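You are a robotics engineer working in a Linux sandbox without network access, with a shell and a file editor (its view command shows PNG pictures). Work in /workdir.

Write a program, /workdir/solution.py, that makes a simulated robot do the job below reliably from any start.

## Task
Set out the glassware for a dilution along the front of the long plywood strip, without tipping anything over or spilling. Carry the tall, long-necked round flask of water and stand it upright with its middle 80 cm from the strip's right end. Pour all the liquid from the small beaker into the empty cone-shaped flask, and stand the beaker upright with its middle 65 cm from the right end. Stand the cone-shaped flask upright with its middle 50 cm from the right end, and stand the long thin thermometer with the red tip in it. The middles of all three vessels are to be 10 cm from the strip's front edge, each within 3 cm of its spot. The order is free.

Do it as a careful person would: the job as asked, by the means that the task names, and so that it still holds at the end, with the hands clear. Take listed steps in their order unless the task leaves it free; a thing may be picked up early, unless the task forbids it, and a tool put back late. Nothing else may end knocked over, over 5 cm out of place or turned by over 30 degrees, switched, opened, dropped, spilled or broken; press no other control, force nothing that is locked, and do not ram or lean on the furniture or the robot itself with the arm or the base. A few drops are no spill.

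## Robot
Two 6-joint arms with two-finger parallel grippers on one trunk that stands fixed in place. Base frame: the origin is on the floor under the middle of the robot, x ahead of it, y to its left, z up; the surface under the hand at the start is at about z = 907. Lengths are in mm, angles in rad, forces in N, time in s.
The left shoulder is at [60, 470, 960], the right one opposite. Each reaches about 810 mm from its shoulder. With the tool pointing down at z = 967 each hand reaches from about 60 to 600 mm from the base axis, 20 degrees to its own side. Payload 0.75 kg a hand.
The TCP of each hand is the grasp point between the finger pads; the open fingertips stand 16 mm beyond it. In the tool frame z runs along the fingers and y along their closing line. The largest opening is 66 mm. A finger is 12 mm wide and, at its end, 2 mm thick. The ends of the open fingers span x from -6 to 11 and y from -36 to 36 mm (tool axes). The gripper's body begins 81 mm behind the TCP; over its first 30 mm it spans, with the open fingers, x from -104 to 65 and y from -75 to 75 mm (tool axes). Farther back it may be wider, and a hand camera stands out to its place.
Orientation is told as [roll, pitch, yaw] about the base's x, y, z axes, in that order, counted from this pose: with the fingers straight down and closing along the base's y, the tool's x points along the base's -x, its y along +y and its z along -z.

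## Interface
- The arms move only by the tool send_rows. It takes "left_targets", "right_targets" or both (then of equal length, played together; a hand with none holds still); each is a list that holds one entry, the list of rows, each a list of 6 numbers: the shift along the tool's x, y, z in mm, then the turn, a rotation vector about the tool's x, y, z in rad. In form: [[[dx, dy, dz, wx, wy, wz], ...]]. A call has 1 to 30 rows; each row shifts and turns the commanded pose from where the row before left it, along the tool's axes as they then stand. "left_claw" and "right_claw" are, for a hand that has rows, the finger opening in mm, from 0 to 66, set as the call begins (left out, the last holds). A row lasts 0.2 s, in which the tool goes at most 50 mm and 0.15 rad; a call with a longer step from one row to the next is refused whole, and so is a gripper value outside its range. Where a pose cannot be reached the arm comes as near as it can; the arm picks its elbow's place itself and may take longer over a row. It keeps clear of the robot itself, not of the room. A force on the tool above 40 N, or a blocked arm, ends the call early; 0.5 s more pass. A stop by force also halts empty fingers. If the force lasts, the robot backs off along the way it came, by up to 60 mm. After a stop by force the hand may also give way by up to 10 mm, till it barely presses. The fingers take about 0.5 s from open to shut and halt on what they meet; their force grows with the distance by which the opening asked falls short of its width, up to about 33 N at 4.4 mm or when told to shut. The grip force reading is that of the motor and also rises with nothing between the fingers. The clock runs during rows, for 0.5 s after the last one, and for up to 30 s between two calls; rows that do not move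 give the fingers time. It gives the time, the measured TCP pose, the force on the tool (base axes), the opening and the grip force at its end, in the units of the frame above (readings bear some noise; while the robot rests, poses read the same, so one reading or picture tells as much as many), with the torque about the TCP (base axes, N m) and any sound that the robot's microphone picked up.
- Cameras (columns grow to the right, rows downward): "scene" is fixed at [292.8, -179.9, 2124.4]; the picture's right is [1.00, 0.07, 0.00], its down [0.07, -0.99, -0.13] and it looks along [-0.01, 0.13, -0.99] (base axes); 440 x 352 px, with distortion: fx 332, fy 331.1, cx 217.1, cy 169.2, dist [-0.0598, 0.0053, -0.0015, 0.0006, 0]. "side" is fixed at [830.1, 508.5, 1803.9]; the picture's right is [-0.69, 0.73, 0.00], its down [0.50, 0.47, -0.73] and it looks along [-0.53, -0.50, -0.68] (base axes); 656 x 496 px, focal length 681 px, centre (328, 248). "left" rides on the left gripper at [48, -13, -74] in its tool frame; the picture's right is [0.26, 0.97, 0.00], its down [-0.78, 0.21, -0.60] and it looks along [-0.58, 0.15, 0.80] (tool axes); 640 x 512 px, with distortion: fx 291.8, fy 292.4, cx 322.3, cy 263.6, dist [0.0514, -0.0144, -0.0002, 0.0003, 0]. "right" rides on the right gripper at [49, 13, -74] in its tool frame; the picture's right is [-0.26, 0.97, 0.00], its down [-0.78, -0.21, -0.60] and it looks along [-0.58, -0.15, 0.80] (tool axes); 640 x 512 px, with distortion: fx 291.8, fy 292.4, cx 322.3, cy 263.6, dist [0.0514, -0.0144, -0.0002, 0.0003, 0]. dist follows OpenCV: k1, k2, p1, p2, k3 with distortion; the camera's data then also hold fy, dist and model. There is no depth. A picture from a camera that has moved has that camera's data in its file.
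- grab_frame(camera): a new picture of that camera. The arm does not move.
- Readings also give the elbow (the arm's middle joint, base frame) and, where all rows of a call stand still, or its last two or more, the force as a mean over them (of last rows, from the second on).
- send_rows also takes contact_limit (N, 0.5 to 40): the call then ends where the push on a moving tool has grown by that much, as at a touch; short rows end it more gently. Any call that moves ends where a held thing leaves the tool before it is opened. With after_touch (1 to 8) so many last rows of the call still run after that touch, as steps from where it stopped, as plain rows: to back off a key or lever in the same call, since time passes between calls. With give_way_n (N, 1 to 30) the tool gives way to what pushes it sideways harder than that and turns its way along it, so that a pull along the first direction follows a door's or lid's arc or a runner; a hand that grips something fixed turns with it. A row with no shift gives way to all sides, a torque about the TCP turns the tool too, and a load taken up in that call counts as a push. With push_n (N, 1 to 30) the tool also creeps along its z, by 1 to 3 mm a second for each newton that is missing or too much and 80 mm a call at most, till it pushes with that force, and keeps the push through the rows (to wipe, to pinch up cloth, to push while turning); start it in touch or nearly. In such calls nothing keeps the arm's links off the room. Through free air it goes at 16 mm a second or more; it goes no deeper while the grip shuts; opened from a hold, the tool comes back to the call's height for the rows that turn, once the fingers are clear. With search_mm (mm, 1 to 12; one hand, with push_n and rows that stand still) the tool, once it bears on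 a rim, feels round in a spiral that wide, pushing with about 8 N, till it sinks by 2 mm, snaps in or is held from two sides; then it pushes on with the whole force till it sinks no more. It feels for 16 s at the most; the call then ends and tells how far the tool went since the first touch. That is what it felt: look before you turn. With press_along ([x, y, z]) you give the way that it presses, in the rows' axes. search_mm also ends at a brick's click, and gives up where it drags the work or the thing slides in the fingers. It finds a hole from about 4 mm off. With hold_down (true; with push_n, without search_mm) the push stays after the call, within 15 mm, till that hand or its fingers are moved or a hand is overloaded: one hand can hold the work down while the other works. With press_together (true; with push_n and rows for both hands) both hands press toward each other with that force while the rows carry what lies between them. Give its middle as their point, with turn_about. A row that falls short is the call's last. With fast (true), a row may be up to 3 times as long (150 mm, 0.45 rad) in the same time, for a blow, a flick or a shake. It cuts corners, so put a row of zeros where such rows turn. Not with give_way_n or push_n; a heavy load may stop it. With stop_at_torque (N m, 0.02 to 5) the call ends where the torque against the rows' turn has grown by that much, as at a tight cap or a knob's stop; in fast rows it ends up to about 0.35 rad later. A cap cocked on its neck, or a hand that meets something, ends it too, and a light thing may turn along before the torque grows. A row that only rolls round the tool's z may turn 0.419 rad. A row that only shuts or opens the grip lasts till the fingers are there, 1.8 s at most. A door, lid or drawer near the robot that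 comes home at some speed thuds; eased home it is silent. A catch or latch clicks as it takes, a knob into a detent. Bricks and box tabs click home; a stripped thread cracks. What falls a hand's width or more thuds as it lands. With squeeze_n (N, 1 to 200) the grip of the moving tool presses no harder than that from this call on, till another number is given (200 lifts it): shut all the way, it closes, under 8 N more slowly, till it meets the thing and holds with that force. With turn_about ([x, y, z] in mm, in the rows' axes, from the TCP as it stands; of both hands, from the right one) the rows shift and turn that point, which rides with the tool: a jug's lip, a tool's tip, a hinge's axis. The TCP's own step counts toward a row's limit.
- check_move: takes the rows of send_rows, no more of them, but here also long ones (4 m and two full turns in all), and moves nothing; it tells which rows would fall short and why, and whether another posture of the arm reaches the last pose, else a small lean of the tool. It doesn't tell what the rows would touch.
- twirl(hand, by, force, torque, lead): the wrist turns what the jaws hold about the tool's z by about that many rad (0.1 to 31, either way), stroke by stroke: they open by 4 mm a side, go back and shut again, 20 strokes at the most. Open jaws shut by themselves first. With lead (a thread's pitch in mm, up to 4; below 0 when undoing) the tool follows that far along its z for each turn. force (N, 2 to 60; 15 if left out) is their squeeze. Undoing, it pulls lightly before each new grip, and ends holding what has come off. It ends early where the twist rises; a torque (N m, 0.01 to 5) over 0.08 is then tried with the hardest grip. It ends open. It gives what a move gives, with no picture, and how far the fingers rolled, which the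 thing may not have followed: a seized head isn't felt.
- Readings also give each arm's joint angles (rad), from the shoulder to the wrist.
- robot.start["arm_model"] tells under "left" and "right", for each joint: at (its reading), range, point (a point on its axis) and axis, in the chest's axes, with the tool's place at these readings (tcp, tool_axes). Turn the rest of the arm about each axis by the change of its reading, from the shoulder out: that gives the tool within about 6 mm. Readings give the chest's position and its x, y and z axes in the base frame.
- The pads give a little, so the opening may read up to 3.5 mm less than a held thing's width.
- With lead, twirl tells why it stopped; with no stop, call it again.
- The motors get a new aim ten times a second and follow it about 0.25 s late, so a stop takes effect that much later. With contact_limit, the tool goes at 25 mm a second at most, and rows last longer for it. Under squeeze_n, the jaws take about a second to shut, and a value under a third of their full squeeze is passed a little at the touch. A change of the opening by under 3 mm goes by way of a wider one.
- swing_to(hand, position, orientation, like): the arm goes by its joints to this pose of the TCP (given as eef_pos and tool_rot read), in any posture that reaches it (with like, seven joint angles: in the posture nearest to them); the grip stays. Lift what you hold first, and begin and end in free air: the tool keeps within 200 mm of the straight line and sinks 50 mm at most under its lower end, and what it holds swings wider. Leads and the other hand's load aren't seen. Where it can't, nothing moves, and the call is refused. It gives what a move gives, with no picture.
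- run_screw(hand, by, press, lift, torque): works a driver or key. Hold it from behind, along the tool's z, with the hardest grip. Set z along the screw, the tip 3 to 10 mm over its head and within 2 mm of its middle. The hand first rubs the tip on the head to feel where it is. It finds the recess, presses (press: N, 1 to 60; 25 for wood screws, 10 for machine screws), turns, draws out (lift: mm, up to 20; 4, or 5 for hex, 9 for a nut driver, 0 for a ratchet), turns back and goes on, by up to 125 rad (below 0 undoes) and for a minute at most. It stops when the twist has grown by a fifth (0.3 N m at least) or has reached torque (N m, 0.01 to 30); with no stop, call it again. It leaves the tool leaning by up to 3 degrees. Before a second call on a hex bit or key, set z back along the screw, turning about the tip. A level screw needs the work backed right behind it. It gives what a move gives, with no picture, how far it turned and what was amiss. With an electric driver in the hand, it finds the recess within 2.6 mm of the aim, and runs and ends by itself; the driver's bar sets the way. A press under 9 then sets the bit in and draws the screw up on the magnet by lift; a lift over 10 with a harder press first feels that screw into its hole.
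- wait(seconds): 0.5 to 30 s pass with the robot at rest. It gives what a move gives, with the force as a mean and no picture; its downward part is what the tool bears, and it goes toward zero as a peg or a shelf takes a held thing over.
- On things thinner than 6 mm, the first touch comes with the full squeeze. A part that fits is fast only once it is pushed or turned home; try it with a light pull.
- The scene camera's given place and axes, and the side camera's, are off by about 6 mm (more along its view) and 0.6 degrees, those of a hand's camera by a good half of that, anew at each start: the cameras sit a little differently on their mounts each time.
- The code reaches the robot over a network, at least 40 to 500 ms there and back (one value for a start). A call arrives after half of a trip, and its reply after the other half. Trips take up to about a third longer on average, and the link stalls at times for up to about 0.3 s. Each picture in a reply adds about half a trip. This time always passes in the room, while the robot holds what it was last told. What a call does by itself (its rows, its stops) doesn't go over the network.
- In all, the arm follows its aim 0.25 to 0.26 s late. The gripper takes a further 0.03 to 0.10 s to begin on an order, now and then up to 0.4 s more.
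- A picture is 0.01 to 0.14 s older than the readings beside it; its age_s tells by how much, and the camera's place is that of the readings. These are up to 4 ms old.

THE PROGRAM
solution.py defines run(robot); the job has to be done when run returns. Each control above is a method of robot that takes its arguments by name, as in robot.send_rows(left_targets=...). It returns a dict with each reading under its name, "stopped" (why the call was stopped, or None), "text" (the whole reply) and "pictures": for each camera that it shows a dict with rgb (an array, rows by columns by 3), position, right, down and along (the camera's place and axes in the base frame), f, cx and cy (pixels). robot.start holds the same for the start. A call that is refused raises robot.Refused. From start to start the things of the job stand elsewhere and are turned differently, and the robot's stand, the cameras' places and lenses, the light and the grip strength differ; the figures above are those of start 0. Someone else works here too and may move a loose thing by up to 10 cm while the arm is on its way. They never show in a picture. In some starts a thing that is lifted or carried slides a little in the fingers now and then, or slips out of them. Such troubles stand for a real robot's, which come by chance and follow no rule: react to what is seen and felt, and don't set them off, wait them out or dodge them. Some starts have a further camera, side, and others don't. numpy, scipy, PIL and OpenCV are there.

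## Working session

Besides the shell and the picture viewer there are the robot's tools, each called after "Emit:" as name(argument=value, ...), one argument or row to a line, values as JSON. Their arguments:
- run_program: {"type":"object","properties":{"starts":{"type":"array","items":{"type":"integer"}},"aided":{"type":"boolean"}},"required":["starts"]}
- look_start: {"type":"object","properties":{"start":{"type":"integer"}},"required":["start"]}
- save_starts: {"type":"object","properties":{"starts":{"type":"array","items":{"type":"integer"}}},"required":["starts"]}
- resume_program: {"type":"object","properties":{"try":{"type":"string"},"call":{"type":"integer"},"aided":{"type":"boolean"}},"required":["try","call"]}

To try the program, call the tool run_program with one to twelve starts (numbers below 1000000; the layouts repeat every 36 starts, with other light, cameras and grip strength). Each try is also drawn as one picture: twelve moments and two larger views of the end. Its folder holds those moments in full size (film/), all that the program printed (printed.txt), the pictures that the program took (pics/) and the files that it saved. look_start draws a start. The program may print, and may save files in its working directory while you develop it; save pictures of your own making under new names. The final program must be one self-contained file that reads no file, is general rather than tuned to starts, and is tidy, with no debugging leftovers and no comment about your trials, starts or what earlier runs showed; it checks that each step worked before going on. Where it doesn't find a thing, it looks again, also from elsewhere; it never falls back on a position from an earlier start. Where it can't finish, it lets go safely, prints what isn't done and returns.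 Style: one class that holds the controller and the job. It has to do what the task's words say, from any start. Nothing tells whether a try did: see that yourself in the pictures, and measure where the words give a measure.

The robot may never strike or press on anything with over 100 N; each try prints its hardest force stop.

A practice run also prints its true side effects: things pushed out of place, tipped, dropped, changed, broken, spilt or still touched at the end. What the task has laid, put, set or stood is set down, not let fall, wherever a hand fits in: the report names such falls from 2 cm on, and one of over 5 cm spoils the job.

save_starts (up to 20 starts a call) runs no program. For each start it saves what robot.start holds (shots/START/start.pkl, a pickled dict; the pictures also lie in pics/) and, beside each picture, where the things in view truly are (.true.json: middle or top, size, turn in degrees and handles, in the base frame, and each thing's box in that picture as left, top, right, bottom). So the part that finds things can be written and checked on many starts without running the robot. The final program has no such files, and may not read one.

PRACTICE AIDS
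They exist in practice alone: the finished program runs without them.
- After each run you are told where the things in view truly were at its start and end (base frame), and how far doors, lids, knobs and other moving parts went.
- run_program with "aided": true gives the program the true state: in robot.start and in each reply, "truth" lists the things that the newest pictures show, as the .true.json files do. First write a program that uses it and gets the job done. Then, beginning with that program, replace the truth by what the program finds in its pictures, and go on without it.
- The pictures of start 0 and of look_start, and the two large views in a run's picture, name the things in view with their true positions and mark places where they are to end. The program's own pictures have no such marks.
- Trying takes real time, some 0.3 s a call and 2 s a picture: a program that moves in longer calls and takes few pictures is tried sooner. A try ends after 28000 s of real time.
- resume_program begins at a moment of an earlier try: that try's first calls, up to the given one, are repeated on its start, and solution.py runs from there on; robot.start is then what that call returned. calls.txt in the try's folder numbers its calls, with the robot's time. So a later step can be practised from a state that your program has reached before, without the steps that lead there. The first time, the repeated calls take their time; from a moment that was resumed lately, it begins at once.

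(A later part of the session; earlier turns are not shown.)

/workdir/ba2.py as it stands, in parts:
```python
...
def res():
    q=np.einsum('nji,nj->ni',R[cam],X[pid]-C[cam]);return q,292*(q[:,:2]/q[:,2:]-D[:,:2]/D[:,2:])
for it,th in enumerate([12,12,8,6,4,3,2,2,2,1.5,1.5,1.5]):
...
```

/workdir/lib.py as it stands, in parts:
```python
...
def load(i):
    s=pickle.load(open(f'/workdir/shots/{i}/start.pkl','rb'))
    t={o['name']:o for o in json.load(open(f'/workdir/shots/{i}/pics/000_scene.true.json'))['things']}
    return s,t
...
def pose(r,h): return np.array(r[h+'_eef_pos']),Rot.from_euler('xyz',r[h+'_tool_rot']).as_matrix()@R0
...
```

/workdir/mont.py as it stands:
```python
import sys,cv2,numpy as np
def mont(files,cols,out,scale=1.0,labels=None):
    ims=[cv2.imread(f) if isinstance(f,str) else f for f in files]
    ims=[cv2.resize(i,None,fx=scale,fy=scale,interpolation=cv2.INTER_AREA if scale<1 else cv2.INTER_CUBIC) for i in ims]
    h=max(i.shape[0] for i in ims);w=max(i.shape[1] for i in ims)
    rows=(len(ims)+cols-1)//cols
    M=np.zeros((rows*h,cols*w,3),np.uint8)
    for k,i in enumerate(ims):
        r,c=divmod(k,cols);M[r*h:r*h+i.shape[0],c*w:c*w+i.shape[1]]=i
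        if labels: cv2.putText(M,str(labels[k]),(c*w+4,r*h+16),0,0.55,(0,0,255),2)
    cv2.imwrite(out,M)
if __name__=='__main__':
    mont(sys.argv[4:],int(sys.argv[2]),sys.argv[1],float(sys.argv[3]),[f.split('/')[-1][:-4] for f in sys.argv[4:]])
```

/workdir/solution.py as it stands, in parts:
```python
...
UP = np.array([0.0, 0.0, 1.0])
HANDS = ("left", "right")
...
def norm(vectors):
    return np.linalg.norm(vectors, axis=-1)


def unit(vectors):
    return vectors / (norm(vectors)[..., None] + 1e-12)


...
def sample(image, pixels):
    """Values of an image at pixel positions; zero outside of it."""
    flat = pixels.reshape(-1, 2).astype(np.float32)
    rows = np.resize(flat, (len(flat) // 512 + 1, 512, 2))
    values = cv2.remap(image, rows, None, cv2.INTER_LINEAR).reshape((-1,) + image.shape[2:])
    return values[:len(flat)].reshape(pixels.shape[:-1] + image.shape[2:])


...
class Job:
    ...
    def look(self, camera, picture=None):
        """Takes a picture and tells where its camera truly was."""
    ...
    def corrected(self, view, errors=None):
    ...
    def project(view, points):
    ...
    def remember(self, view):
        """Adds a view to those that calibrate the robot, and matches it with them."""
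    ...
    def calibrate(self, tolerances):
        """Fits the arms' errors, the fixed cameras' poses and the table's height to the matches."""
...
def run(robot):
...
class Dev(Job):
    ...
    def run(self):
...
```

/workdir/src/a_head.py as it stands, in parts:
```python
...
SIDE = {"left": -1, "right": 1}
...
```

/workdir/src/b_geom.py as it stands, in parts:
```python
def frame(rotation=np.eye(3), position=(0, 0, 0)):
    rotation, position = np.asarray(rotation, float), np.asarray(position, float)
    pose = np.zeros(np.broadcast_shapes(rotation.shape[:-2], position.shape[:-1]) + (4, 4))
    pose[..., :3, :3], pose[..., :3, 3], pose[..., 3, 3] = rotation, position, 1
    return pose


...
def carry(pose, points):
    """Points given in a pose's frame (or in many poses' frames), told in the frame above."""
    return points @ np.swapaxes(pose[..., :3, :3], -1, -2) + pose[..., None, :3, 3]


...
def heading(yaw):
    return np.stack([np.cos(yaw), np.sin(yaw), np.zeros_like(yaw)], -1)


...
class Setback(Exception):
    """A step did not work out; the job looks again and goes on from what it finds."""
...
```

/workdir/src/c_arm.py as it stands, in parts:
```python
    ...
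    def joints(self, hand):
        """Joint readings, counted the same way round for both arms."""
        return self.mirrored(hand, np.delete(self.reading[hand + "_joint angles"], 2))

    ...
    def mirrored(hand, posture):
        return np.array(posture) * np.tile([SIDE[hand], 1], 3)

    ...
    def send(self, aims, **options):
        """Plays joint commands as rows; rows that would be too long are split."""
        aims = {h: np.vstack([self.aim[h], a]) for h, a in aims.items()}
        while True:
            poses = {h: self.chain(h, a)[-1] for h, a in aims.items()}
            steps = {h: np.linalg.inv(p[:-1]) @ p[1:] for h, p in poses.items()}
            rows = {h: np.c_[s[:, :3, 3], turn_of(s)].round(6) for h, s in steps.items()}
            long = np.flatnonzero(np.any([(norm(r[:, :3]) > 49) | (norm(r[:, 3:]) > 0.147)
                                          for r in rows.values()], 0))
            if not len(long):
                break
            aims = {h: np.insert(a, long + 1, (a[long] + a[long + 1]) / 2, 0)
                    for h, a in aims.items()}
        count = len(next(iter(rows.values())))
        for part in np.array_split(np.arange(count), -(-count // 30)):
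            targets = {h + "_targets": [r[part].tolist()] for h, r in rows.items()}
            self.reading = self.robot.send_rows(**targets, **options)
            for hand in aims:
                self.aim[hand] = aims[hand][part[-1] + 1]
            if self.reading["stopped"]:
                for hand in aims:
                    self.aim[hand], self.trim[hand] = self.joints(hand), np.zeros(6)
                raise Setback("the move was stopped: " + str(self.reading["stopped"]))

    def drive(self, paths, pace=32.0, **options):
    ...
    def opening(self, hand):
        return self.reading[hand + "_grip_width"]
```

Emit:
run_program(
  starts=[0],
  aided=true,
)

```text
start 0: the program crashed; ended at 165 s after 64 calls; force stops 0; side effects: none; picture: runs/005_start0/film.png
truly, at the start (base frame, mm): small beaker middle [478.0, 29.0, 944.0], turned -59.0 degrees; conical flask middle [371.0, -74.0, 979.0], turned 88.0 degrees; plywood front strip top [371.0, 65.0, 907.0], turned -90.0 degrees; measuring flask middle [354.0, 334.0, 1012.0], turned -52.0 degrees; lab thermometer middle [395.0, -349.0, 912.0], turned 87.0 degrees; white data connector middle [514.0, -468.0, 910.0], turned -85.0 degrees; paper label middle [651.0, 455.0, 921.0], turned -90.0 degrees
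truly, at the end (base frame, mm): small beaker middle [478.0, 29.0, 944.0], turned -59.0 degrees; conical flask middle [371.0, -74.0, 979.0], turned 88.0 degrees; plywood front strip top [371.0, 65.0, 907.0], turned -90.0 degrees; measuring flask middle [354.0, 334.0, 1012.0], turned -52.0 degrees; lab thermometer middle [395.0, -349.0, 912.0], turned 87.0 degrees; lab wipe cloth middle [403.0, 898.0, 872.0], its own corners [[303.0, 1002.0, 872.0], [297.0, 804.0, 872.0], [496.0, 798.0, 874.0], [502.0, 995.0, 873.0]], 100% lying open
truly, parts that move: heat knob turns from 0 (shut) to 270 (open) degrees: 0 at the start, 0 to 0 on the way, 0 at the end; chromatograph power switch turns from -12 (shut) to 12 (open) degrees: 12 at the start, 12 to 12 on the way, 12 at the end; vial drawer of the chromatograph slides from 0 (shut) to 110 (open) mm: 0 at the start, 0 to 0 on the way, 0 at the end; hotplate power switch turns from -12 (shut) to 12 (open) degrees: 12 at the start, 12 to 12 on the way, 12 at the end; purge key slides from 0 (shut) to 2 (open) mm: -0 at the start, -0 to -0 on the way, -0 at the end; stir knob turns from 0 (shut) to 270 (open) degrees: 0 at the start, 0 to 0 on the way, 0 at the end
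Traceback (most recent call last):
  File "solution.py", line 452, in run
    job.run()
    ~~~~~~~^^
  File "solution.py", line 483, in run
    self.move(h, T(b), within=1.5); self.look(h)
    ~~~~~~~~~^^^^^^^^^^^^^^^^^^^^^
  File "solution.py", line 256, in move
    raise Setback("a pose is out of reach")
<run_path>.Setback: a pose is out of reach
```

```bash
cd /workdir; cat $(ls -d runs/* | tail -1)/notes.txt; df -h . | tail -1
```

```text
  drive left 1.6 [56.4 -0.4 48.3] [   2.  115.    7.    0. -235.   -9.] [  1.  40.   4.   0. -40.  -5.]
  drive right 1.6 [ -6.1   0.4 -23.4] [  0. -21. 101.   2. -20.   2.] [  0. -13.  40.   1. -12.   1.]
  drive left 6.0 [-191.5  154.5 -166.6] [  103.  -402.  -283. -1072.  -139.  1054.] [ 40. -40. -40. -40. -40.  40.]
  drive right 6.0 [-117.5 -185.6  -28.7] [  -97.  -688.   660. -1046.  -116.   955.] [-40. -40.  40. -40. -40.  40.]
  drive left 12.1 [-230.9 -221.   -40.4] [1069.  -74.    1.  847.  129. 1161.] [ 40. -40. -39.  40.  37.  40.]
  drive right 12.1 [-102.2 -173.3  -12.5] [-673. -415.  376.  685.  194. 2256.] [-40. -40.  40.  40.  40.  40.]
  drive left 20.5 [ -30.  -125.6   41.4] [ 1162.    72.    34.  -567.  -190. -1919.] [ 40.   3. -19. -40. -40. -40.]
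  drive right 20.5 [  -1.7 -129.3  -72.8] [-129. -405.  685. -246. -276. 1521.] [-40. -40.  40. -40. -40.  40.]
  drive left 28.4 [  57.3 -224.9  165.9] [  943.   312.   192.  -409.  -936. -3037.] [ 40.  40.  40. -40. -40. -40.]
  drive right 28.4 [-116.3 -111.1 -156.9] [  67. -161.  455.  -34.  521.  358.] [  0. -40.  40. -40.  40.  40.]
  drive left 33.5 [ -27.1  136.5 -169.8] [  266.  -249.  -380. -1053.  -492. -2322.] [ 40. -40. -40. -40. -40. -40.]
  drive right 33.5 [-292.1    6.7 -112.3] [ 752. -768. 1166. -625.   45.  861.] [ 40. -40.  40. -40.  40.  40.]
  drive left 38.6 [155.8  79.1 206.6] [  459.   447.   257. -1182.  -564. -2109.] [ 40.  40.  40. -40. -40. -40.]
  drive right 38.6 [ -69.3  -46.5 -161.2] [ 550.  -78.  478. -723.  149.  960.] [ 40. -40.  40. -40.  40.  40.]
cpu 2.47 table 912.2
left [ 0.22 -2.6  -0.02 -0.89  0.26  0.29 -2.41  0.68  1.27 -0.07  0.24 -0.09 -0.17  0.35 -0.77  2.18  0.85 -0.15]
right [-3.53  0.37  0.01  1.34  0.39  0.54  0.99  1.64 -0.05 -2.56  1.34 -3.76 -0.02  0.2   0.14 -4.34  0.87  4.83]
  drive left 44.0 [ 90.   72.2 162.1] [ 169.  345.  166. -684. -240.   59.] [ 40.  40.  40. -40. -40.  -5.]
  drive right 44.0 [ -90.7  118.2 -125.1] [ 845. -182.  588. -220. -196. 3060.] [ 40. -40.  40. -40. -40.  40.]
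  drive right 50.5 [  52.8 -131.9  -30.6] [ -44. -107.  224. -596.   89.  668.] [ 14. -40.  40. -40.  14.  40.]
  drive right 55.5 [  64.  -133.7  -19.1] [ -68.  -65.  161. -750.  130.  966.] [-27. -40.  40. -40.  40.  40.]
  drive right 71.2 [  66.2 -118.4  -18.6] [ -37.  -38.  145. -778.  113.  978.] [-40. -40.  40. -40.  40.  40.]
  drive right 86.3 [  65.3 -112.9  -21.4] [ -30.  -31.  145. -769.  102.  966.] [-40. -40.  40. -40.  40.  40.]
  drive right 101.2 [  65.  -113.4  -20.8] [ -30.  -33.  145. -769.  104.  962.] [-40. -40.  40. -40.  40.  40.]
  drive right 106.6 [  83.4 -150.9  -20.6] [-159.  -56.  183. -823.   57. 1016.] [-40. -40.  40. -40.  40.  40.]
  drive right 121.5 [  84.8 -152.4  -20.8] [-165.  -53.  178. -814.   61. 1011.] [-40. -40.  40. -40.  40.  40.]
  drive right 136.7 [  84.8 -151.9  -20.9] [-163.  -51.  176. -816.   64. 1015.] [-40. -40.  40. -40.  40.  40.]
  drive right 151.9 [  84.1 -151.7  -20.7] [-161.  -53.  178. -818.   64. 1015.] [-40. -40.  40. -40.  40.  40.]
  drive right 157.9 [ 61.2 -95.7 -23.9] [  14.  -58.  187. -624.   10.  665.] [-32. -40.  40. -40.  40.  40.]
  drive right 162.3 [-147.4  -46.3  -13.1] [ -70. -435.  365. -202.   90.  520.] [-40. -40.  40. -40.  40.  40.]
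  drive left 164.5 [-384.   179.1  -28.8] [  472.   725. -2766.  -604. -3602.    -3.] [ 40.  40. -40. -40. -40.  -7.]
/dev/vda        252G  1.9G   80G   3% /
```

```bash
cd /workdir; python3 -c "
import pickle,numpy as np
np.set_printoptions(suppress=True,linewidth=200,precision=3)
L=pickle.load(open('runs/005_start0/log.pkl','rb'))
r=L[1];print(np.array(r['call'][1]['left_targets'][0]));print(np.array(r['call'][1]['right_targets'][0]));print(r['text'])
print(L[2]['left_joint angles'],L[2]['right_joint angles'])
"
```

```text
[[ -3.465   0.15  -15.929   0.      0.061   0.002]
 [  2.024   0.344 -19.177   0.001   0.061   0.004]
 [  2.1     0.351 -28.827   0.001   0.092   0.002]
 [  1.378   0.106 -19.213   0.      0.061   0.001]
 [  0.744   0.053  -9.6     0.      0.031   0.001]]
[[ -4.303  -0.095 -10.128   0.001  -0.026  -0.001]
 [ -5.359  -0.224 -15.625   0.001  -0.044  -0.002]
 [ -7.634  -0.261 -23.54    0.001  -0.067  -0.001]
 [ -5.155  -0.115 -15.656   0.001  -0.045  -0.   ]
 [ -2.631  -0.062  -7.805   0.     -0.023  -0.   ]]
t: 1.6
left_eef_pos: [301.7, 470.5, 1202.2]
left_tool_rot: [0.0, 0.152, -0.005]
left_ft_force: [-12.7, -1.0, -16.7]
left_moment: [0.1, -0.38, 0.04]
left_grip_width: 65.7
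left_gripper_force: 0.1
left_joint angles: [-0.002, -0.185, 0.0, 1.293, 0.0, 2.185, -0.009]
left_elbow: [62.8, 469.4, 1265.9]
left hand out of reach, approached as far as the arm can: row 3 (row 3: joint 5 at its end (1 is at the shoulder); short by 20.0 mm and 0.07 rad)
right_eef_pos: [312.4, -470.0, 1206.5]
right_tool_rot: [0.002, -0.131, -0.003]
right_ft_force: [-8.8, -1.2, -14.6]
right_moment: [0.1, -0.3, 0.03]
right_grip_width: 65.9
right_gripper_force: 0.1
right_joint angles: [0.0, -0.321, 0.0, 1.401, 0.002, 1.93, 0.002]
right_elbow: [22.3, -470.2, 1263.2]
left joints allow a turn about the tool's z of: [2.967, -2.967]
right joints allow a turn about the tool's z of: [2.967, -2.967]
chest position: [-0.0, -0.1, 960.1]
chest axes: [[1.0, 0.0, 0.0], [0.0, 1.0, 0.0], [0.0, 0.0, 1.0]]
[-0.002, -0.182, 0.0, 1.286, 0.0, 2.189, -0.009] [0.0, -0.316, 0.0, 1.393, 0.002, 1.932, 0.002]
```

```bash
cd /workdir; python3 - <<'E'
import re
s=open('src/c_arm.py').read()
s=s.replace("np.array(posture) * np.tile([SIDE[hand], 1], 3)","np.array(posture) * [SIDE[hand], 1, 1, SIDE[hand], 1, SIDE[hand]]")
s=s.replace('''            if self.reading["stopped"]:
                for hand in aims:
                    self.aim[hand], self.trim[hand] = self.joints(hand), np.zeros(6)
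                raise Setback("the move was stopped: " + str(self.reading["stopped"]))
''','''            trouble = self.reading["stopped"] or next(
                (key for key in self.reading if "out of reach" in key), None)
            if trouble:
                for hand in aims:
                    self.aim[hand], self.trim[hand] = self.joints(hand), np.zeros(6)
                raise Setback(f"a move ended early: {trouble}")
''')
open('src/c_arm.py','w').write(s)
E
cat src/a_head.py src/b_geom.py src/c_arm.py src/d_calib.py src/dev_rec.py src/dev1.py > solution.py; python3 -c "import solution"
```

```text
(no output)
```

Emit:
run_program(
  starts=[0],
  aided=true,
)

```text
start 0: the program ran to its end; ended at 71 s after 37 calls; force stops 0; side effects: none; picture: runs/006_start0/film.png
truly, at the start (base frame, mm): small beaker middle [478.0, 29.0, 944.0], turned -59.0 degrees; conical flask middle [371.0, -74.0, 979.0], turned 88.0 degrees; plywood front strip top [371.0, 65.0, 907.0], turned -90.0 degrees; measuring flask middle [354.0, 334.0, 1012.0], turned -52.0 degrees; lab thermometer middle [395.0, -349.0, 912.0], turned 87.0 degrees; white data connector middle [514.0, -468.0, 910.0], turned -85.0 degrees; paper label middle [651.0, 455.0, 921.0], turned -90.0 degrees
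truly, at the end (base frame, mm): small beaker middle [478.0, 29.0, 944.0], turned -59.0 degrees; conical flask middle [371.0, -74.0, 979.0], turned 88.0 degrees; plywood front strip top [371.0, 65.0, 907.0], turned -90.0 degrees; measuring flask middle [354.0, 334.0, 1012.0], turned -52.0 degrees; lab thermometer middle [395.0, -349.0, 912.0], turned 87.0 degrees; white data connector middle [514.0, -468.0, 910.0], turned -85.0 degrees
truly, parts that move: stir knob turns from 0 (shut) to 270 (open) degrees: 0 at the start, 0 to 0 on the way, 0 at the end; heat knob turns from 0 (shut) to 270 (open) degrees: 0 at the start, 0 to 0 on the way, 0 at the end; hotplate power switch turns from -12 (shut) to 12 (open) degrees: 12 at the start, 12 to 12 on the way, 12 at the end
```

```bash
cd /workdir; cat $(ls -d runs/* | tail -1)/notes.txt
```

```text
  drive left 2.1 [-1.3 -0.4  1.6] [ 0. -5. -1. -2.  0.  3.] [ 0. -3. -1. -1.  0.  2.]
  drive right 2.1 [-1.3 -0.1  1.6] [-2. -5. -1.  2.  0.  2.] [-1. -3. -1.  1.  0.  1.]
  drive left 9.7 [-1.7 -0.1  5. ] [ -1.  -6. -13.   2.  -1.  -7.] [-1. -7. -8.  0. -1. -2.]
  drive right 9.7 [-2.1 -0.1  4.1] [  1.  -4. -12.   0.   4.   0.] [-1. -5. -8.  1.  2.  1.]
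  drive left 17.1 [ 1.  -1.6 -3. ] [-4.  8.  5. 10.  0.  3.] [-3. -2. -5.  6. -1. -1.]
  drive right 17.1 [ 0.7  1.7 -0.2] [  6.   4.   1. -12.  -3.  -1.] [ 3. -3. -7. -6.  1.  1.]
  drive left 25.8 [-0.8 -0.2 -0.4] [-6. -2.  4.  7. -2.  3.] [-7. -3. -3. 10. -2.  1.]
  drive right 25.8 [ 0.1 -0.8 -1. ] [ 1.  2.  1. -5.  5. -5.] [ 4. -2. -7. -9.  4. -2.]
  drive left 33.5 [-1.3  0.2  1.3] [-3. -4.  1.  2. -1. -2.] [-8. -5. -2. 11. -2.  0.]
  drive right 33.5 [-0.5  0.3  1.5] [  3.  -5.   5.  -4. -10.   4.] [  5.  -5.  -4. -11.  -2.   0.]
  drive left 39.3 [-1.4  0.8  4.9] [  6.  -2. -11. -12.   5.  -4.] [-5. -7. -9.  4.  1. -2.]
  drive right 39.3 [-1.6 -1.7  4. ] [-7. -7.  0. 10.  0. -3.] [ 1. -9. -4. -5. -2. -2.]
  drive left 44.9 [ 1.4  0.1 -1.5] [ 0. -1.  7.  3. -8.  0.] [-5. -7. -5.  6. -4. -2.]
  drive right 44.9 [ 0.9 -0.4  0.4] [-3.  0.  0.  1. -3.  1.] [-1. -9. -4. -5. -4. -1.]
cpu 2.99 table 906.82
left [-0.01  0.28  0.    0.71 -0.71  0.56  0.3  -0.29  0.01 -0.45  1.18 -0.84 -0.17 -0.03 -0.04  1.09  0.43  2.99]
right [-0.05 -0.34  0.01  0.35  1.    0.45  1.08  0.53 -0.14 -2.88  0.35 -3.22  0.34  0.1   0.06 -2.2   1.13  6.58]
  drive left 53.0 [ 0.5  0.2 -1.9] [ 3.  3.  4. -3.  1.  2.] [-3. -5. -2.  4. -4. -1.]
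  drive right 53.0 [ 1.5  0.  -2.3] [-5.  9. -1.  7.  5. -2.] [-4. -4. -4. -1. -1. -2.]
  drive right 56.5 [-2.   0.3 -1.3] [  9.   3.  -4. -10.  13.   9.] [ 2. -2. -7. -6.  7.  3.]
  drive right 59.2 [0.8 0.  0.3] [  1.  -2.   4.  -7. -10.  -2.] [  2.  -3.  -4. -10.   1.   2.]
  drive right 61.9 [ 0.5 -2.3 -0.5] [-3. -5.  7. -4. -3.  3.] [  0.  -6.   0. -13.  -1.   3.]
  drive right 63.4 [ 0.7 -0.9  0.6] [-3. -1. -2.  2.  4. -2.] [ -1.  -6.  -1. -12.   2.   2.]
  drive right 67.2 [-0.4  1.5 -1. ] [ 5.  3.  0. -4. -1.  7.] [  1.  -5.  -1. -14.   1.   6.]
  drive right 70.8 [0.9 1.5 2.9] [ -3.   2. -12.  12.   0. -10.] [-0. -3. -8. -7.  1.  0.]
unreachable
```

```bash
cd /workdir; P=runs/006_start0/pics; python3 mont.py tmp/m1.png 4 0.7 $(ls $P/*left.png | tail -n +2) $(ls $P/*right.png | tail -n +2)
```

```text
(no output)
```

View /workdir/tmp/m1.png

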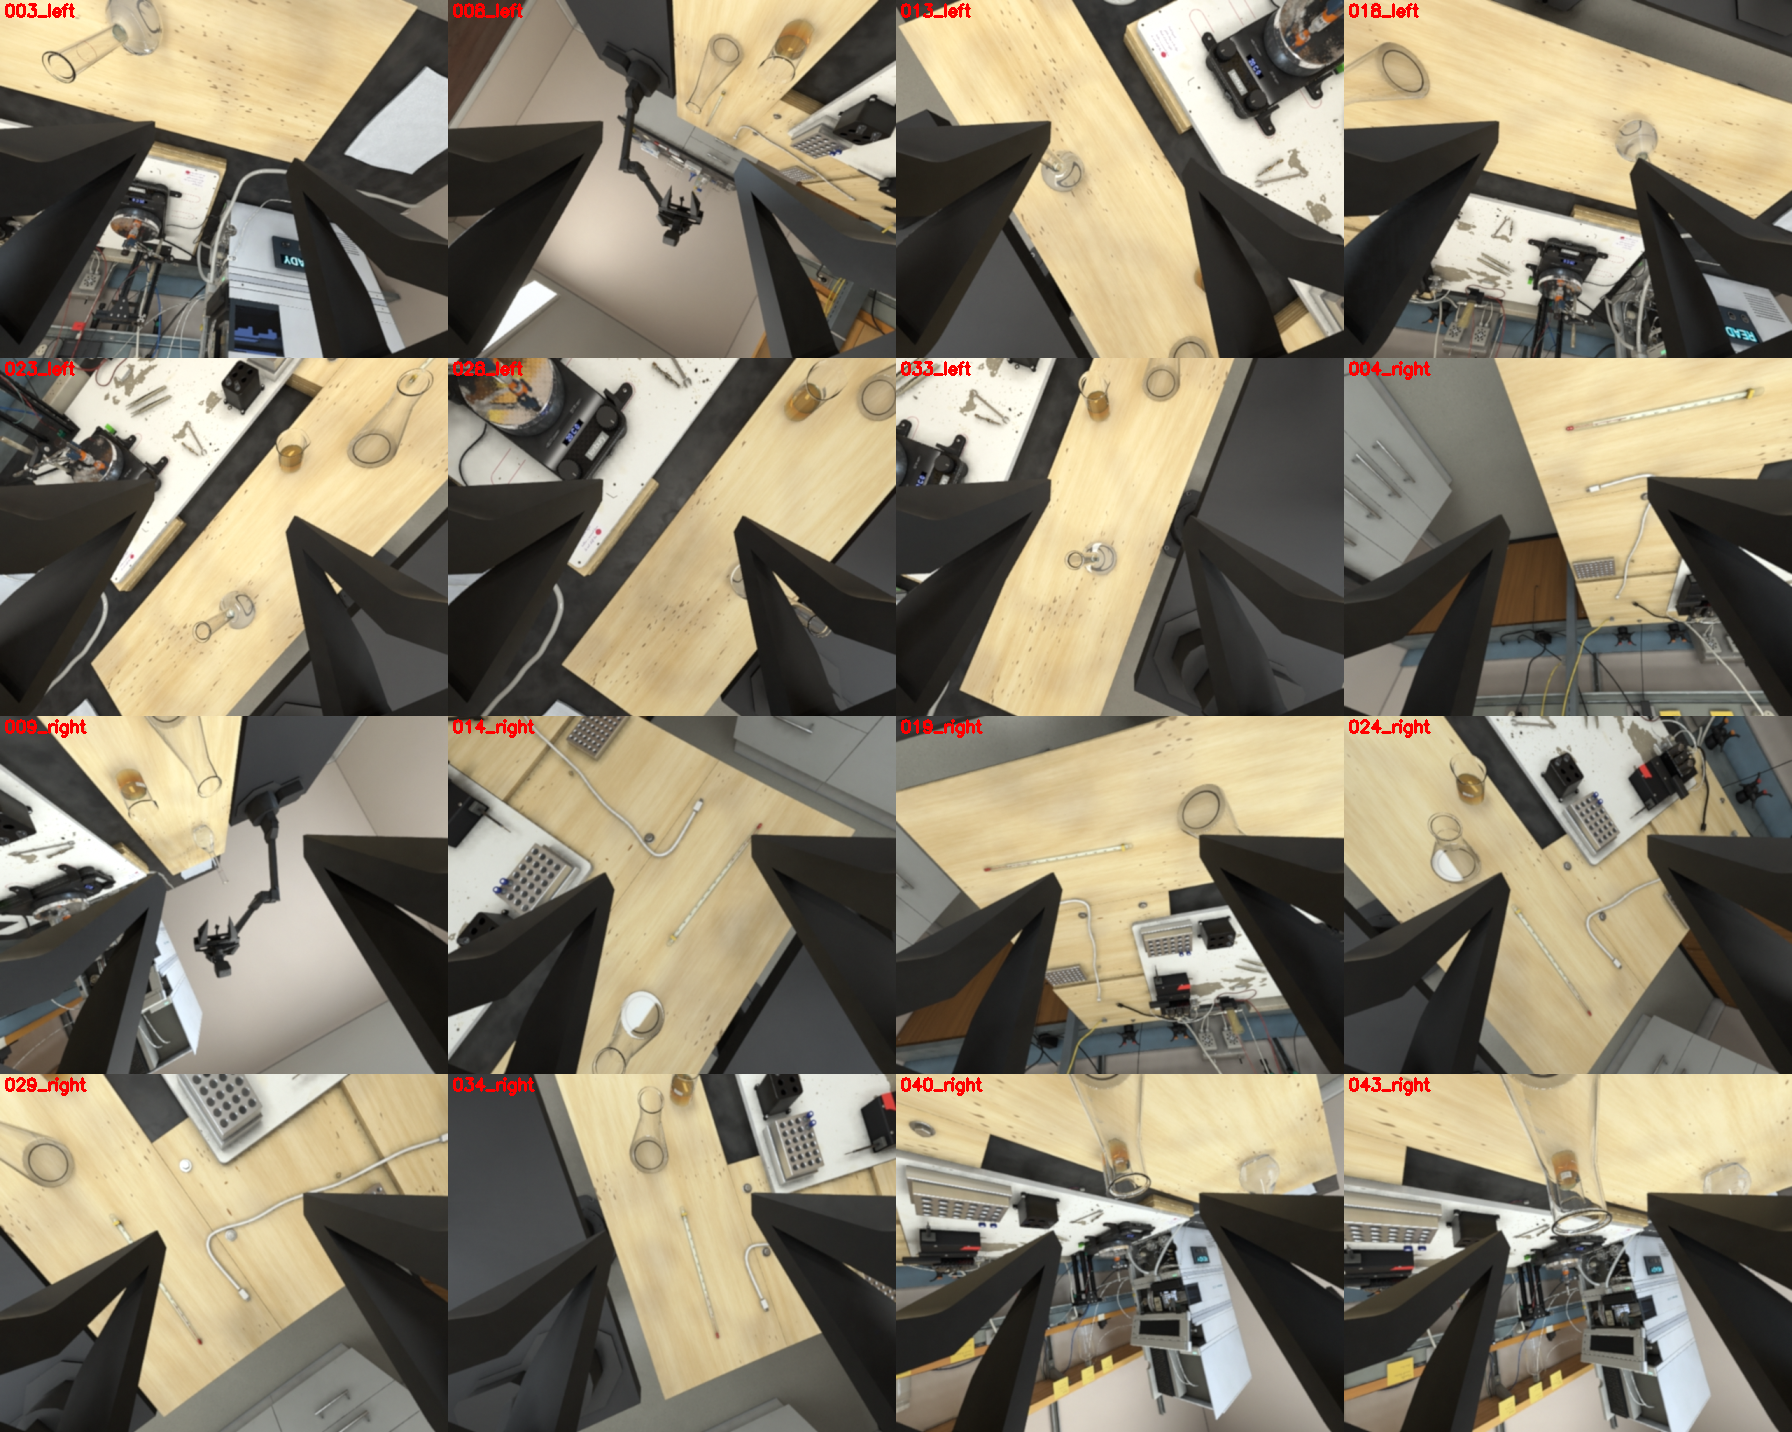

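```bash
cd /workdir; cat > off.py <<'E'
"""offline harness: job,views,log = replay(run)"""
import pickle,sys,os,numpy as np,cv2,importlib
import solution as S
from solution import *
from mont import mont
np.set_printoptions(suppress=True,linewidth=200,precision=2)
class Fake:
    Refused=Exception
    def __init__(s,start): s.start=start
def loadlog(run):
    L=pickle.load(open(run+'/log.pkl','rb'))
    for r in L:
        for p in r.get('pictures',{}).values():
            if 'png' in p: p['rgb']=cv2.imdecode(p.pop('png'),1)
    return L
class Off(Job):
    if not hasattr(Job,'setup'):
        def setup(s): pass
def replay(run,recal=False,ncal=18,stride=1):
    L=loadlog(run);job=Off(Fake(L[0]));V=[]
    for k,r in enumerate(L):
        if 't' in r: job.reading=r
        for c,p in r.get('pictures',{}).items():
            v=job.look(c,p);v.call=k;v.truth={o['name']:o for o in r.get('truth',[])};v.reading=job.reading;V.append(v)
    if recal or not os.path.exists(run+'/cal.pkl'):
        for v in (V[:4]+V[4::stride])[:ncal]: job.remember(v)
        job.calibrate(np.r_[np.geomspace(0.2, 0.003, 14), [0.003] * 3])
        c=dict(errors=job.errors,table=job.table,slack={v.camera: v.slack for v in job.views if v.camera not in HANDS})
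        if not recal: pickle.dump(c,open(run+'/cal.pkl','wb'))
    else:
        c=pickle.load(open(run+'/cal.pkl','rb'));job.errors=c['errors'];job.table=c['table'];job.views=V[:18]
    for v in V:
        if v.camera in c['slack']: v.slack=c['slack'][v.camera]
        v.pose=job.corrected(v)
    return job,V,L
def upright(job,v,c,w,h,res):
    a=unit(c-v.pose[:3,3]);r=unit(np.cross(a,UP));d=np.cross(a,r)
    X,Y=np.meshgrid((np.arange(w)-w/2)*res,(np.arange(h)-h/2)*res)
    im=cv2.remap(v.rgb,job.project(v,c+X[...,None]*r+Y[...,None]*d).astype(np.float32),None,cv2.INTER_CUBIC)
    def f(P):
        q=P-v.pose[:3,3];s=norm(c-v.pose[:3,3])/(q@a)/res;return np.stack([q@r*s+w/2,q@d*s+h/2],-1)
    return im[...,::-1].copy(),f
E
cat > prof.py <<'E'
from off import *
J=[replay('runs/004_start0',ncal=40,stride=3),replay('runs/004_start3',ncal=40,stride=3),replay('runs/006_start0')]
rows=[]
for name,H in(('conical flask',145),('measuring flask',210),('small beaker',73)):
    C=[]
    for job,V,L in J:
        c=np.array([o for o in L[0]['truth'] if o['name']==name][0]['centre']);c[2]=job.table+H/2
        for v in V:
            uv=job.project(v,c+np.outer([-H/2-15,0,H/2+10],UP))
            if (uv<15).any() or (uv>[625,490]).any() or (sample(v.rgb,uv)[:,0]<70).any(): continue
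            d=v.pose[:3,3]-c;C.append((norm(d)/v.lens[0,0]/norm(unit(d)[:2])**2,job,v,c))
    C.sort(key=lambda x:x[0])
    for s,job,v,c in C[:4]:
        res=(H+50)/440;im,f=upright(job,v,c,330,440,res);r=unit(np.cross(c-v.pose[:3,3],UP))
        for z in range(0,H+1,20 if H>100 else 10):
            for x in range(-40,41,10):
                p=f(c+(z-H/2)*UP+x*r).astype(int);cv2.circle(im,p,1,(255,0,0),-1)
            cv2.putText(im,str(z),p+[2,3],0,.35,(255,0,0))
        rows.append(im)
mont(rows,4,'tmp/m1.png')
print([j[0].table for j in J])
E
python3 prof.py
```

```text
[np.float64(903.9857237071144), np.float64(905.2187192209789), np.float64(906.8216940479876)]
```

View /workdir/tmp/m1.png

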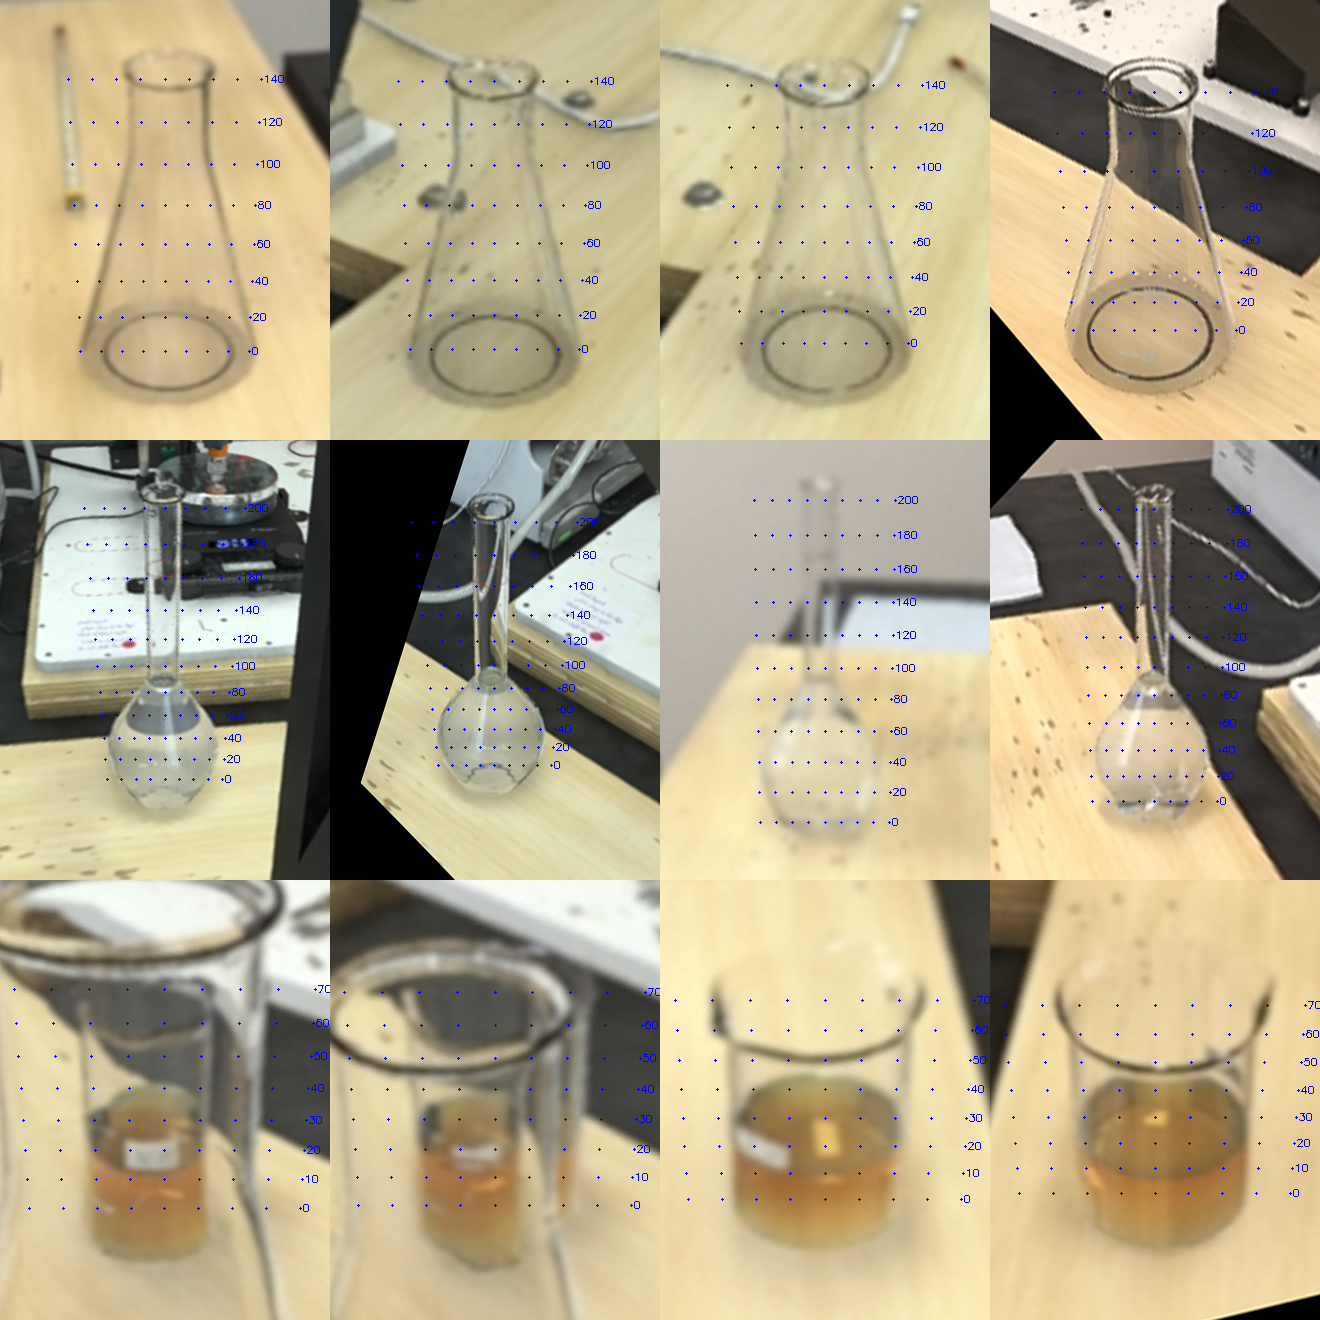

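```bash
cd /workdir; cat >> src/a_head.py <<'E'

# Vessels: outline as (height, radius), visible rings as (height, radius), the height at which the
# fingers take them, and their distance from the strip's right end when the job is done.
ROUND, BEAKER, CONE, ROD = "round flask", "beaker", "conical flask", "thermometer"
VESSELS = {
    ROUND: SimpleNamespace(
        outline=np.array([(0, 20), (8, 27), (18, 32.5), (28, 35.2), (38, 35.3), (48, 33), (58, 28.5),
                          (70, 21), (82, 13.5), (95, 10.3), (205, 10.3), (210, 12)]),
        rings=((209, 11.3),), grip=172.0, spot=800.0),
    BEAKER: SimpleNamespace(
        outline=np.array([(0, 24), (4, 25), (67, 25), (72, 27)]),
        rings=((71.5, 26.3), (0.5, 23.5)), grip=44.0, spot=650.0),
    CONE: SimpleNamespace(
        outline=np.array([(0, 36), (3, 40.5), (8, 42), (14, 41), (103, 17), (140, 17), (145, 19.5)]),
        rings=((144, 18.3), (0.5, 31.5)), grip=118.0, spot=500.0),
}
FROM_FRONT = 100.0
E
cat > src/e_see.py <<'E'

    # ------------------------------------------------------------------ seeing glass

    @staticmethod
    def finger_corners(opening):
        corners = np.array([(x, opening / 2 + y, z) for z, xs, ys in (
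            (17, (-7, 7), (-1, 3)), (-48, (-19, 19), (-1, 36))) for x in xs for y in ys])
        return corners, corners * [1, -1, 1]

    def unhidden(self, view):
        """1 where a picture shows the room, 0 where the camera's own fingers are."""
        mask = np.ones(view.rgb.shape[:2], np.float32)
        if view.camera in HANDS:
            tool = self.tool(view.camera, view.q[view.camera])
            for corners in self.finger_corners(view.opening[view.camera]):
                local = carry(np.linalg.inv(view.pose) @ tool, corners)
                pixels = (local / np.maximum(local[:, 2:], 5)) @ view.lens[:2].T
                cv2.fillConvexPoly(mask, cv2.convexHull(pixels.astype(np.int32)), 0)
        return mask

    def edge_field(self, view, blur):
        """For each pixel, which way an edge runs there and how plainly, and whether it is in view."""
        if view.edges is None:
            image = cv2.GaussianBlur(view.rgb.astype(np.float32), (0, 0), 0.8)
            dx, dy = (cv2.Sobel(image, -1, *order, scale=1 / 8) for order in ((1, 0), (0, 1)))
            parts = np.dstack([(dx * dx - dy * dy).mean(2), (2 * dx * dy).mean(2),
                               (dx * dx + dy * dy).mean(2)])
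            parts, mask = cv2.GaussianBlur(parts, (0, 0), 0.9), self.unhidden(view)
            strength = np.sqrt(parts[..., 2:]) + 1e-3
            plain = strength ** 2 / (strength ** 2 + 9) * (0.6 + 0.4 * strength / (strength + 10))
            view.edges = np.dstack([parts[..., :2] / strength ** 2 * plain * mask[..., None], mask])
        return cv2.GaussianBlur(view.edges, (0, 0), max(blur, 0.3))

    def contour(self, view, name, poses):
        """Pixels of a vessel's outline and rings at each of some poses, and the way they run."""
        vessel = VESSELS[name]
        top = vessel.outline[-1, 0]
        heights = np.linspace(3, top - 6, int(8 + top / 12))
        radii, above, below = (np.interp(heights + d, *vessel.outline.T) for d in (0, 2, -2))
        slopes = (above - below) / 4
        eye = np.einsum("nji,nj->ni", poses[:, :3, :3], view.pose[:3, 3] - poses[:, :3, 3])
        graze = (radii - slopes * (heights - eye[:, 2:])) / (norm(eye[:, :2])[:, None] + 1e-6)
        facing, half = np.arctan2(eye[:, 1:2], eye[:, :1]), np.arccos(np.clip(graze, -1, 1))
        points, tangents, shown = [], [], []
        for side in (-1, 1):
            out = heading(facing + side * half)
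            points.append((radii[:, None] - 0.5) * out + heights[:, None] * UP)
            tangents.append(unit(np.cross(out - slopes[:, None] * UP, points[-1] - eye[:, None])))
            shown.append(np.abs(graze) < 1)
        for height, radius in vessel.rings:
            out = heading(facing + np.linspace(0, 2 * np.pi, 24, endpoint=False))
            points.append(radius * out + height * UP)
            tangents.append(np.cross(UP, out))
            shown.append(np.ones(out.shape[:2]))
        points, tangents = np.concatenate(points, 1), np.concatenate(tangents, 1)
        pixels = self.project(view, carry(poses, points))
        return (pixels, unit(self.project(view, carry(poses, points + tangents)) - pixels),
                np.concatenate(shown, 1))

    def support(self, views, name, poses, step):
        """How well the edges in some views bear out a vessel at each pose, from 0 to about 0.7."""
        total, seen = np.zeros(len(poses)), np.zeros(len(poses))
        middles = poses[:, :3, 3] + VESSELS[name].outline[-1, 0] / 2 * poses[:, :3, 2]
        for view in views:
            fineness = view.lens[0, 0] / norm(middles - view.pose[:3, 3])
            field = self.edge_field(view, 0.3 * step * np.median(fineness))
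            for part in np.array_split(np.arange(len(poses)), len(poses) // 500 + 1):
                pixels, along, shown = self.contour(view, name, poses[part])
                a, b, free = np.moveaxis(sample(field, pixels), -1, 0)
                x, y = np.moveaxis(along, -1, 0)
                weight = shown * np.minimum(fineness[part, None], 1)
                total[part] += (weight * (a * (y * y - x * x) - 2 * b * x * y)).mean(1)
                seen[part] += (weight * free).mean(1)
        return total / (seen + 0.05 + 0.04 * len(views))

    def best_spot(self, views, name, centre, reach, step):
        """The best borne out place of an upright vessel near a point, and its support."""
        while True:
            offsets = np.arange(-(reach // step), reach // step + 1) * step
            spots = centre + [(x, y, 0) for x in offsets for y in offsets]
            scores = self.support(views, name, frame(position=spots), step)
            centre = spots[scores.argmax()]
            if step < 0.6:
                return centre, scores.max()
            reach, step = 1.3 * step, step / 2.5
E
sed -i '/self.mount = /,+1d' src/b_geom.py
cat src/a_head.py src/b_geom.py src/c_arm.py src/d_calib.py src/e_see.py > solution.py
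cat > t1.py <<'E'
from off import *
import time
TN={ROUND:'measuring flask',BEAKER:'small beaker',CONE:'conical flask'}
job,V,L=replay('runs/006_start0');T=V[0].truth
xs=np.arange(230,560,6);ys=np.arange(-560,680,6);G=np.array([(x,y,job.table) for x in xs for y in ys]);ims=[]
for n in TN:
  for vs in (V[:18],V[:1]):
    t=time.time();s=job.support(vs,n,frame(position=G),6);b=G[s.argmax()];sec=s[norm(G-b)>40]
    c,sc=job.best_spot(vs,n,b,8,2.5)
    print(n,len(vs),'%.1fs'%(time.time()-t),s.max().round(2),sec.max().round(2),G[norm(G-b)>40][sec.argmax()],c,sc.round(2),T[TN[n]]['centre'])
    if len(vs)>1: T[n]=c
for n in TN:
    print(n,[(v.camera[0],)+tuple((lambda c,s:((c-T[n])[:2].round(1).tolist(),float(s.round(2))))(*job.best_spot([v],n,T[n],8,2))) for v in V if job.support([v],n,frame(position=T[n][None]),1)[0]>.1])
for v in [V[4],V[12],V[18],V[19]]:
    im=v.rgb[...,::-1].copy();m=job.unhidden(v);im[cv2.Canny((m*255).astype(np.uint8),50,100)>0]=(0,255,0)
    im=cv2.resize(im,None,fx=1.4,fy=1.4)
    for n in TN:
        px,al,sh=job.contour(v,n,frame(position=T[n][None]))
        for p in px[0][sh[0]>0]: cv2.circle(im,((p+.5)*1.4).astype(int),1,(0,0,255),-1)
    ims.append(im)
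mont(ims,2,'tmp/m1.png')
E
python3 t1.py
```

```text
round flask 18 3.7s 0.34 0.14 [362.   -80.   906.82] [351.4  333.6  906.82] 0.38 [354.0, 334.0, 1012.0]
round flask 1 0.2s 0.32 0.31 [ 302.   -488.    906.82] [350.4  332.6  906.82] 0.33 [354.0, 334.0, 1012.0]
beaker 18 3.2s 0.41 0.19 [368.   -68.   906.82] [476.    29.1  906.82] 0.44 [478.0, 29.0, 944.0]
beaker 1 0.2s 0.43 0.31 [ 320.   -524.    906.82] [476.6   28.6  906.82] 0.44 [478.0, 29.0, 944.0]
conical flask 18 3.8s 0.51 0.17 [482.    28.   906.82] [369.5  -75.4  906.82] 0.56 [371.0, -74.0, 979.0]Traceback (most recent call last):
  File "/workdir/t1.py", line 10, in <module>
    print(n,len(vs),'%.1fs'%(time.time()-t),s.max().round(2),sec.max().round(2),G[norm(G-b)>40][sec.argmax()],c,sc.round(2),T[TN[n]]['centre'])
                                                                                                                            ~~~~~~~~^^^^^^^^^^
IndexError: only integers, slices (`:`), ellipsis (`...`), numpy.newaxis (`None`) and integer or boolean arrays are valid indices
```

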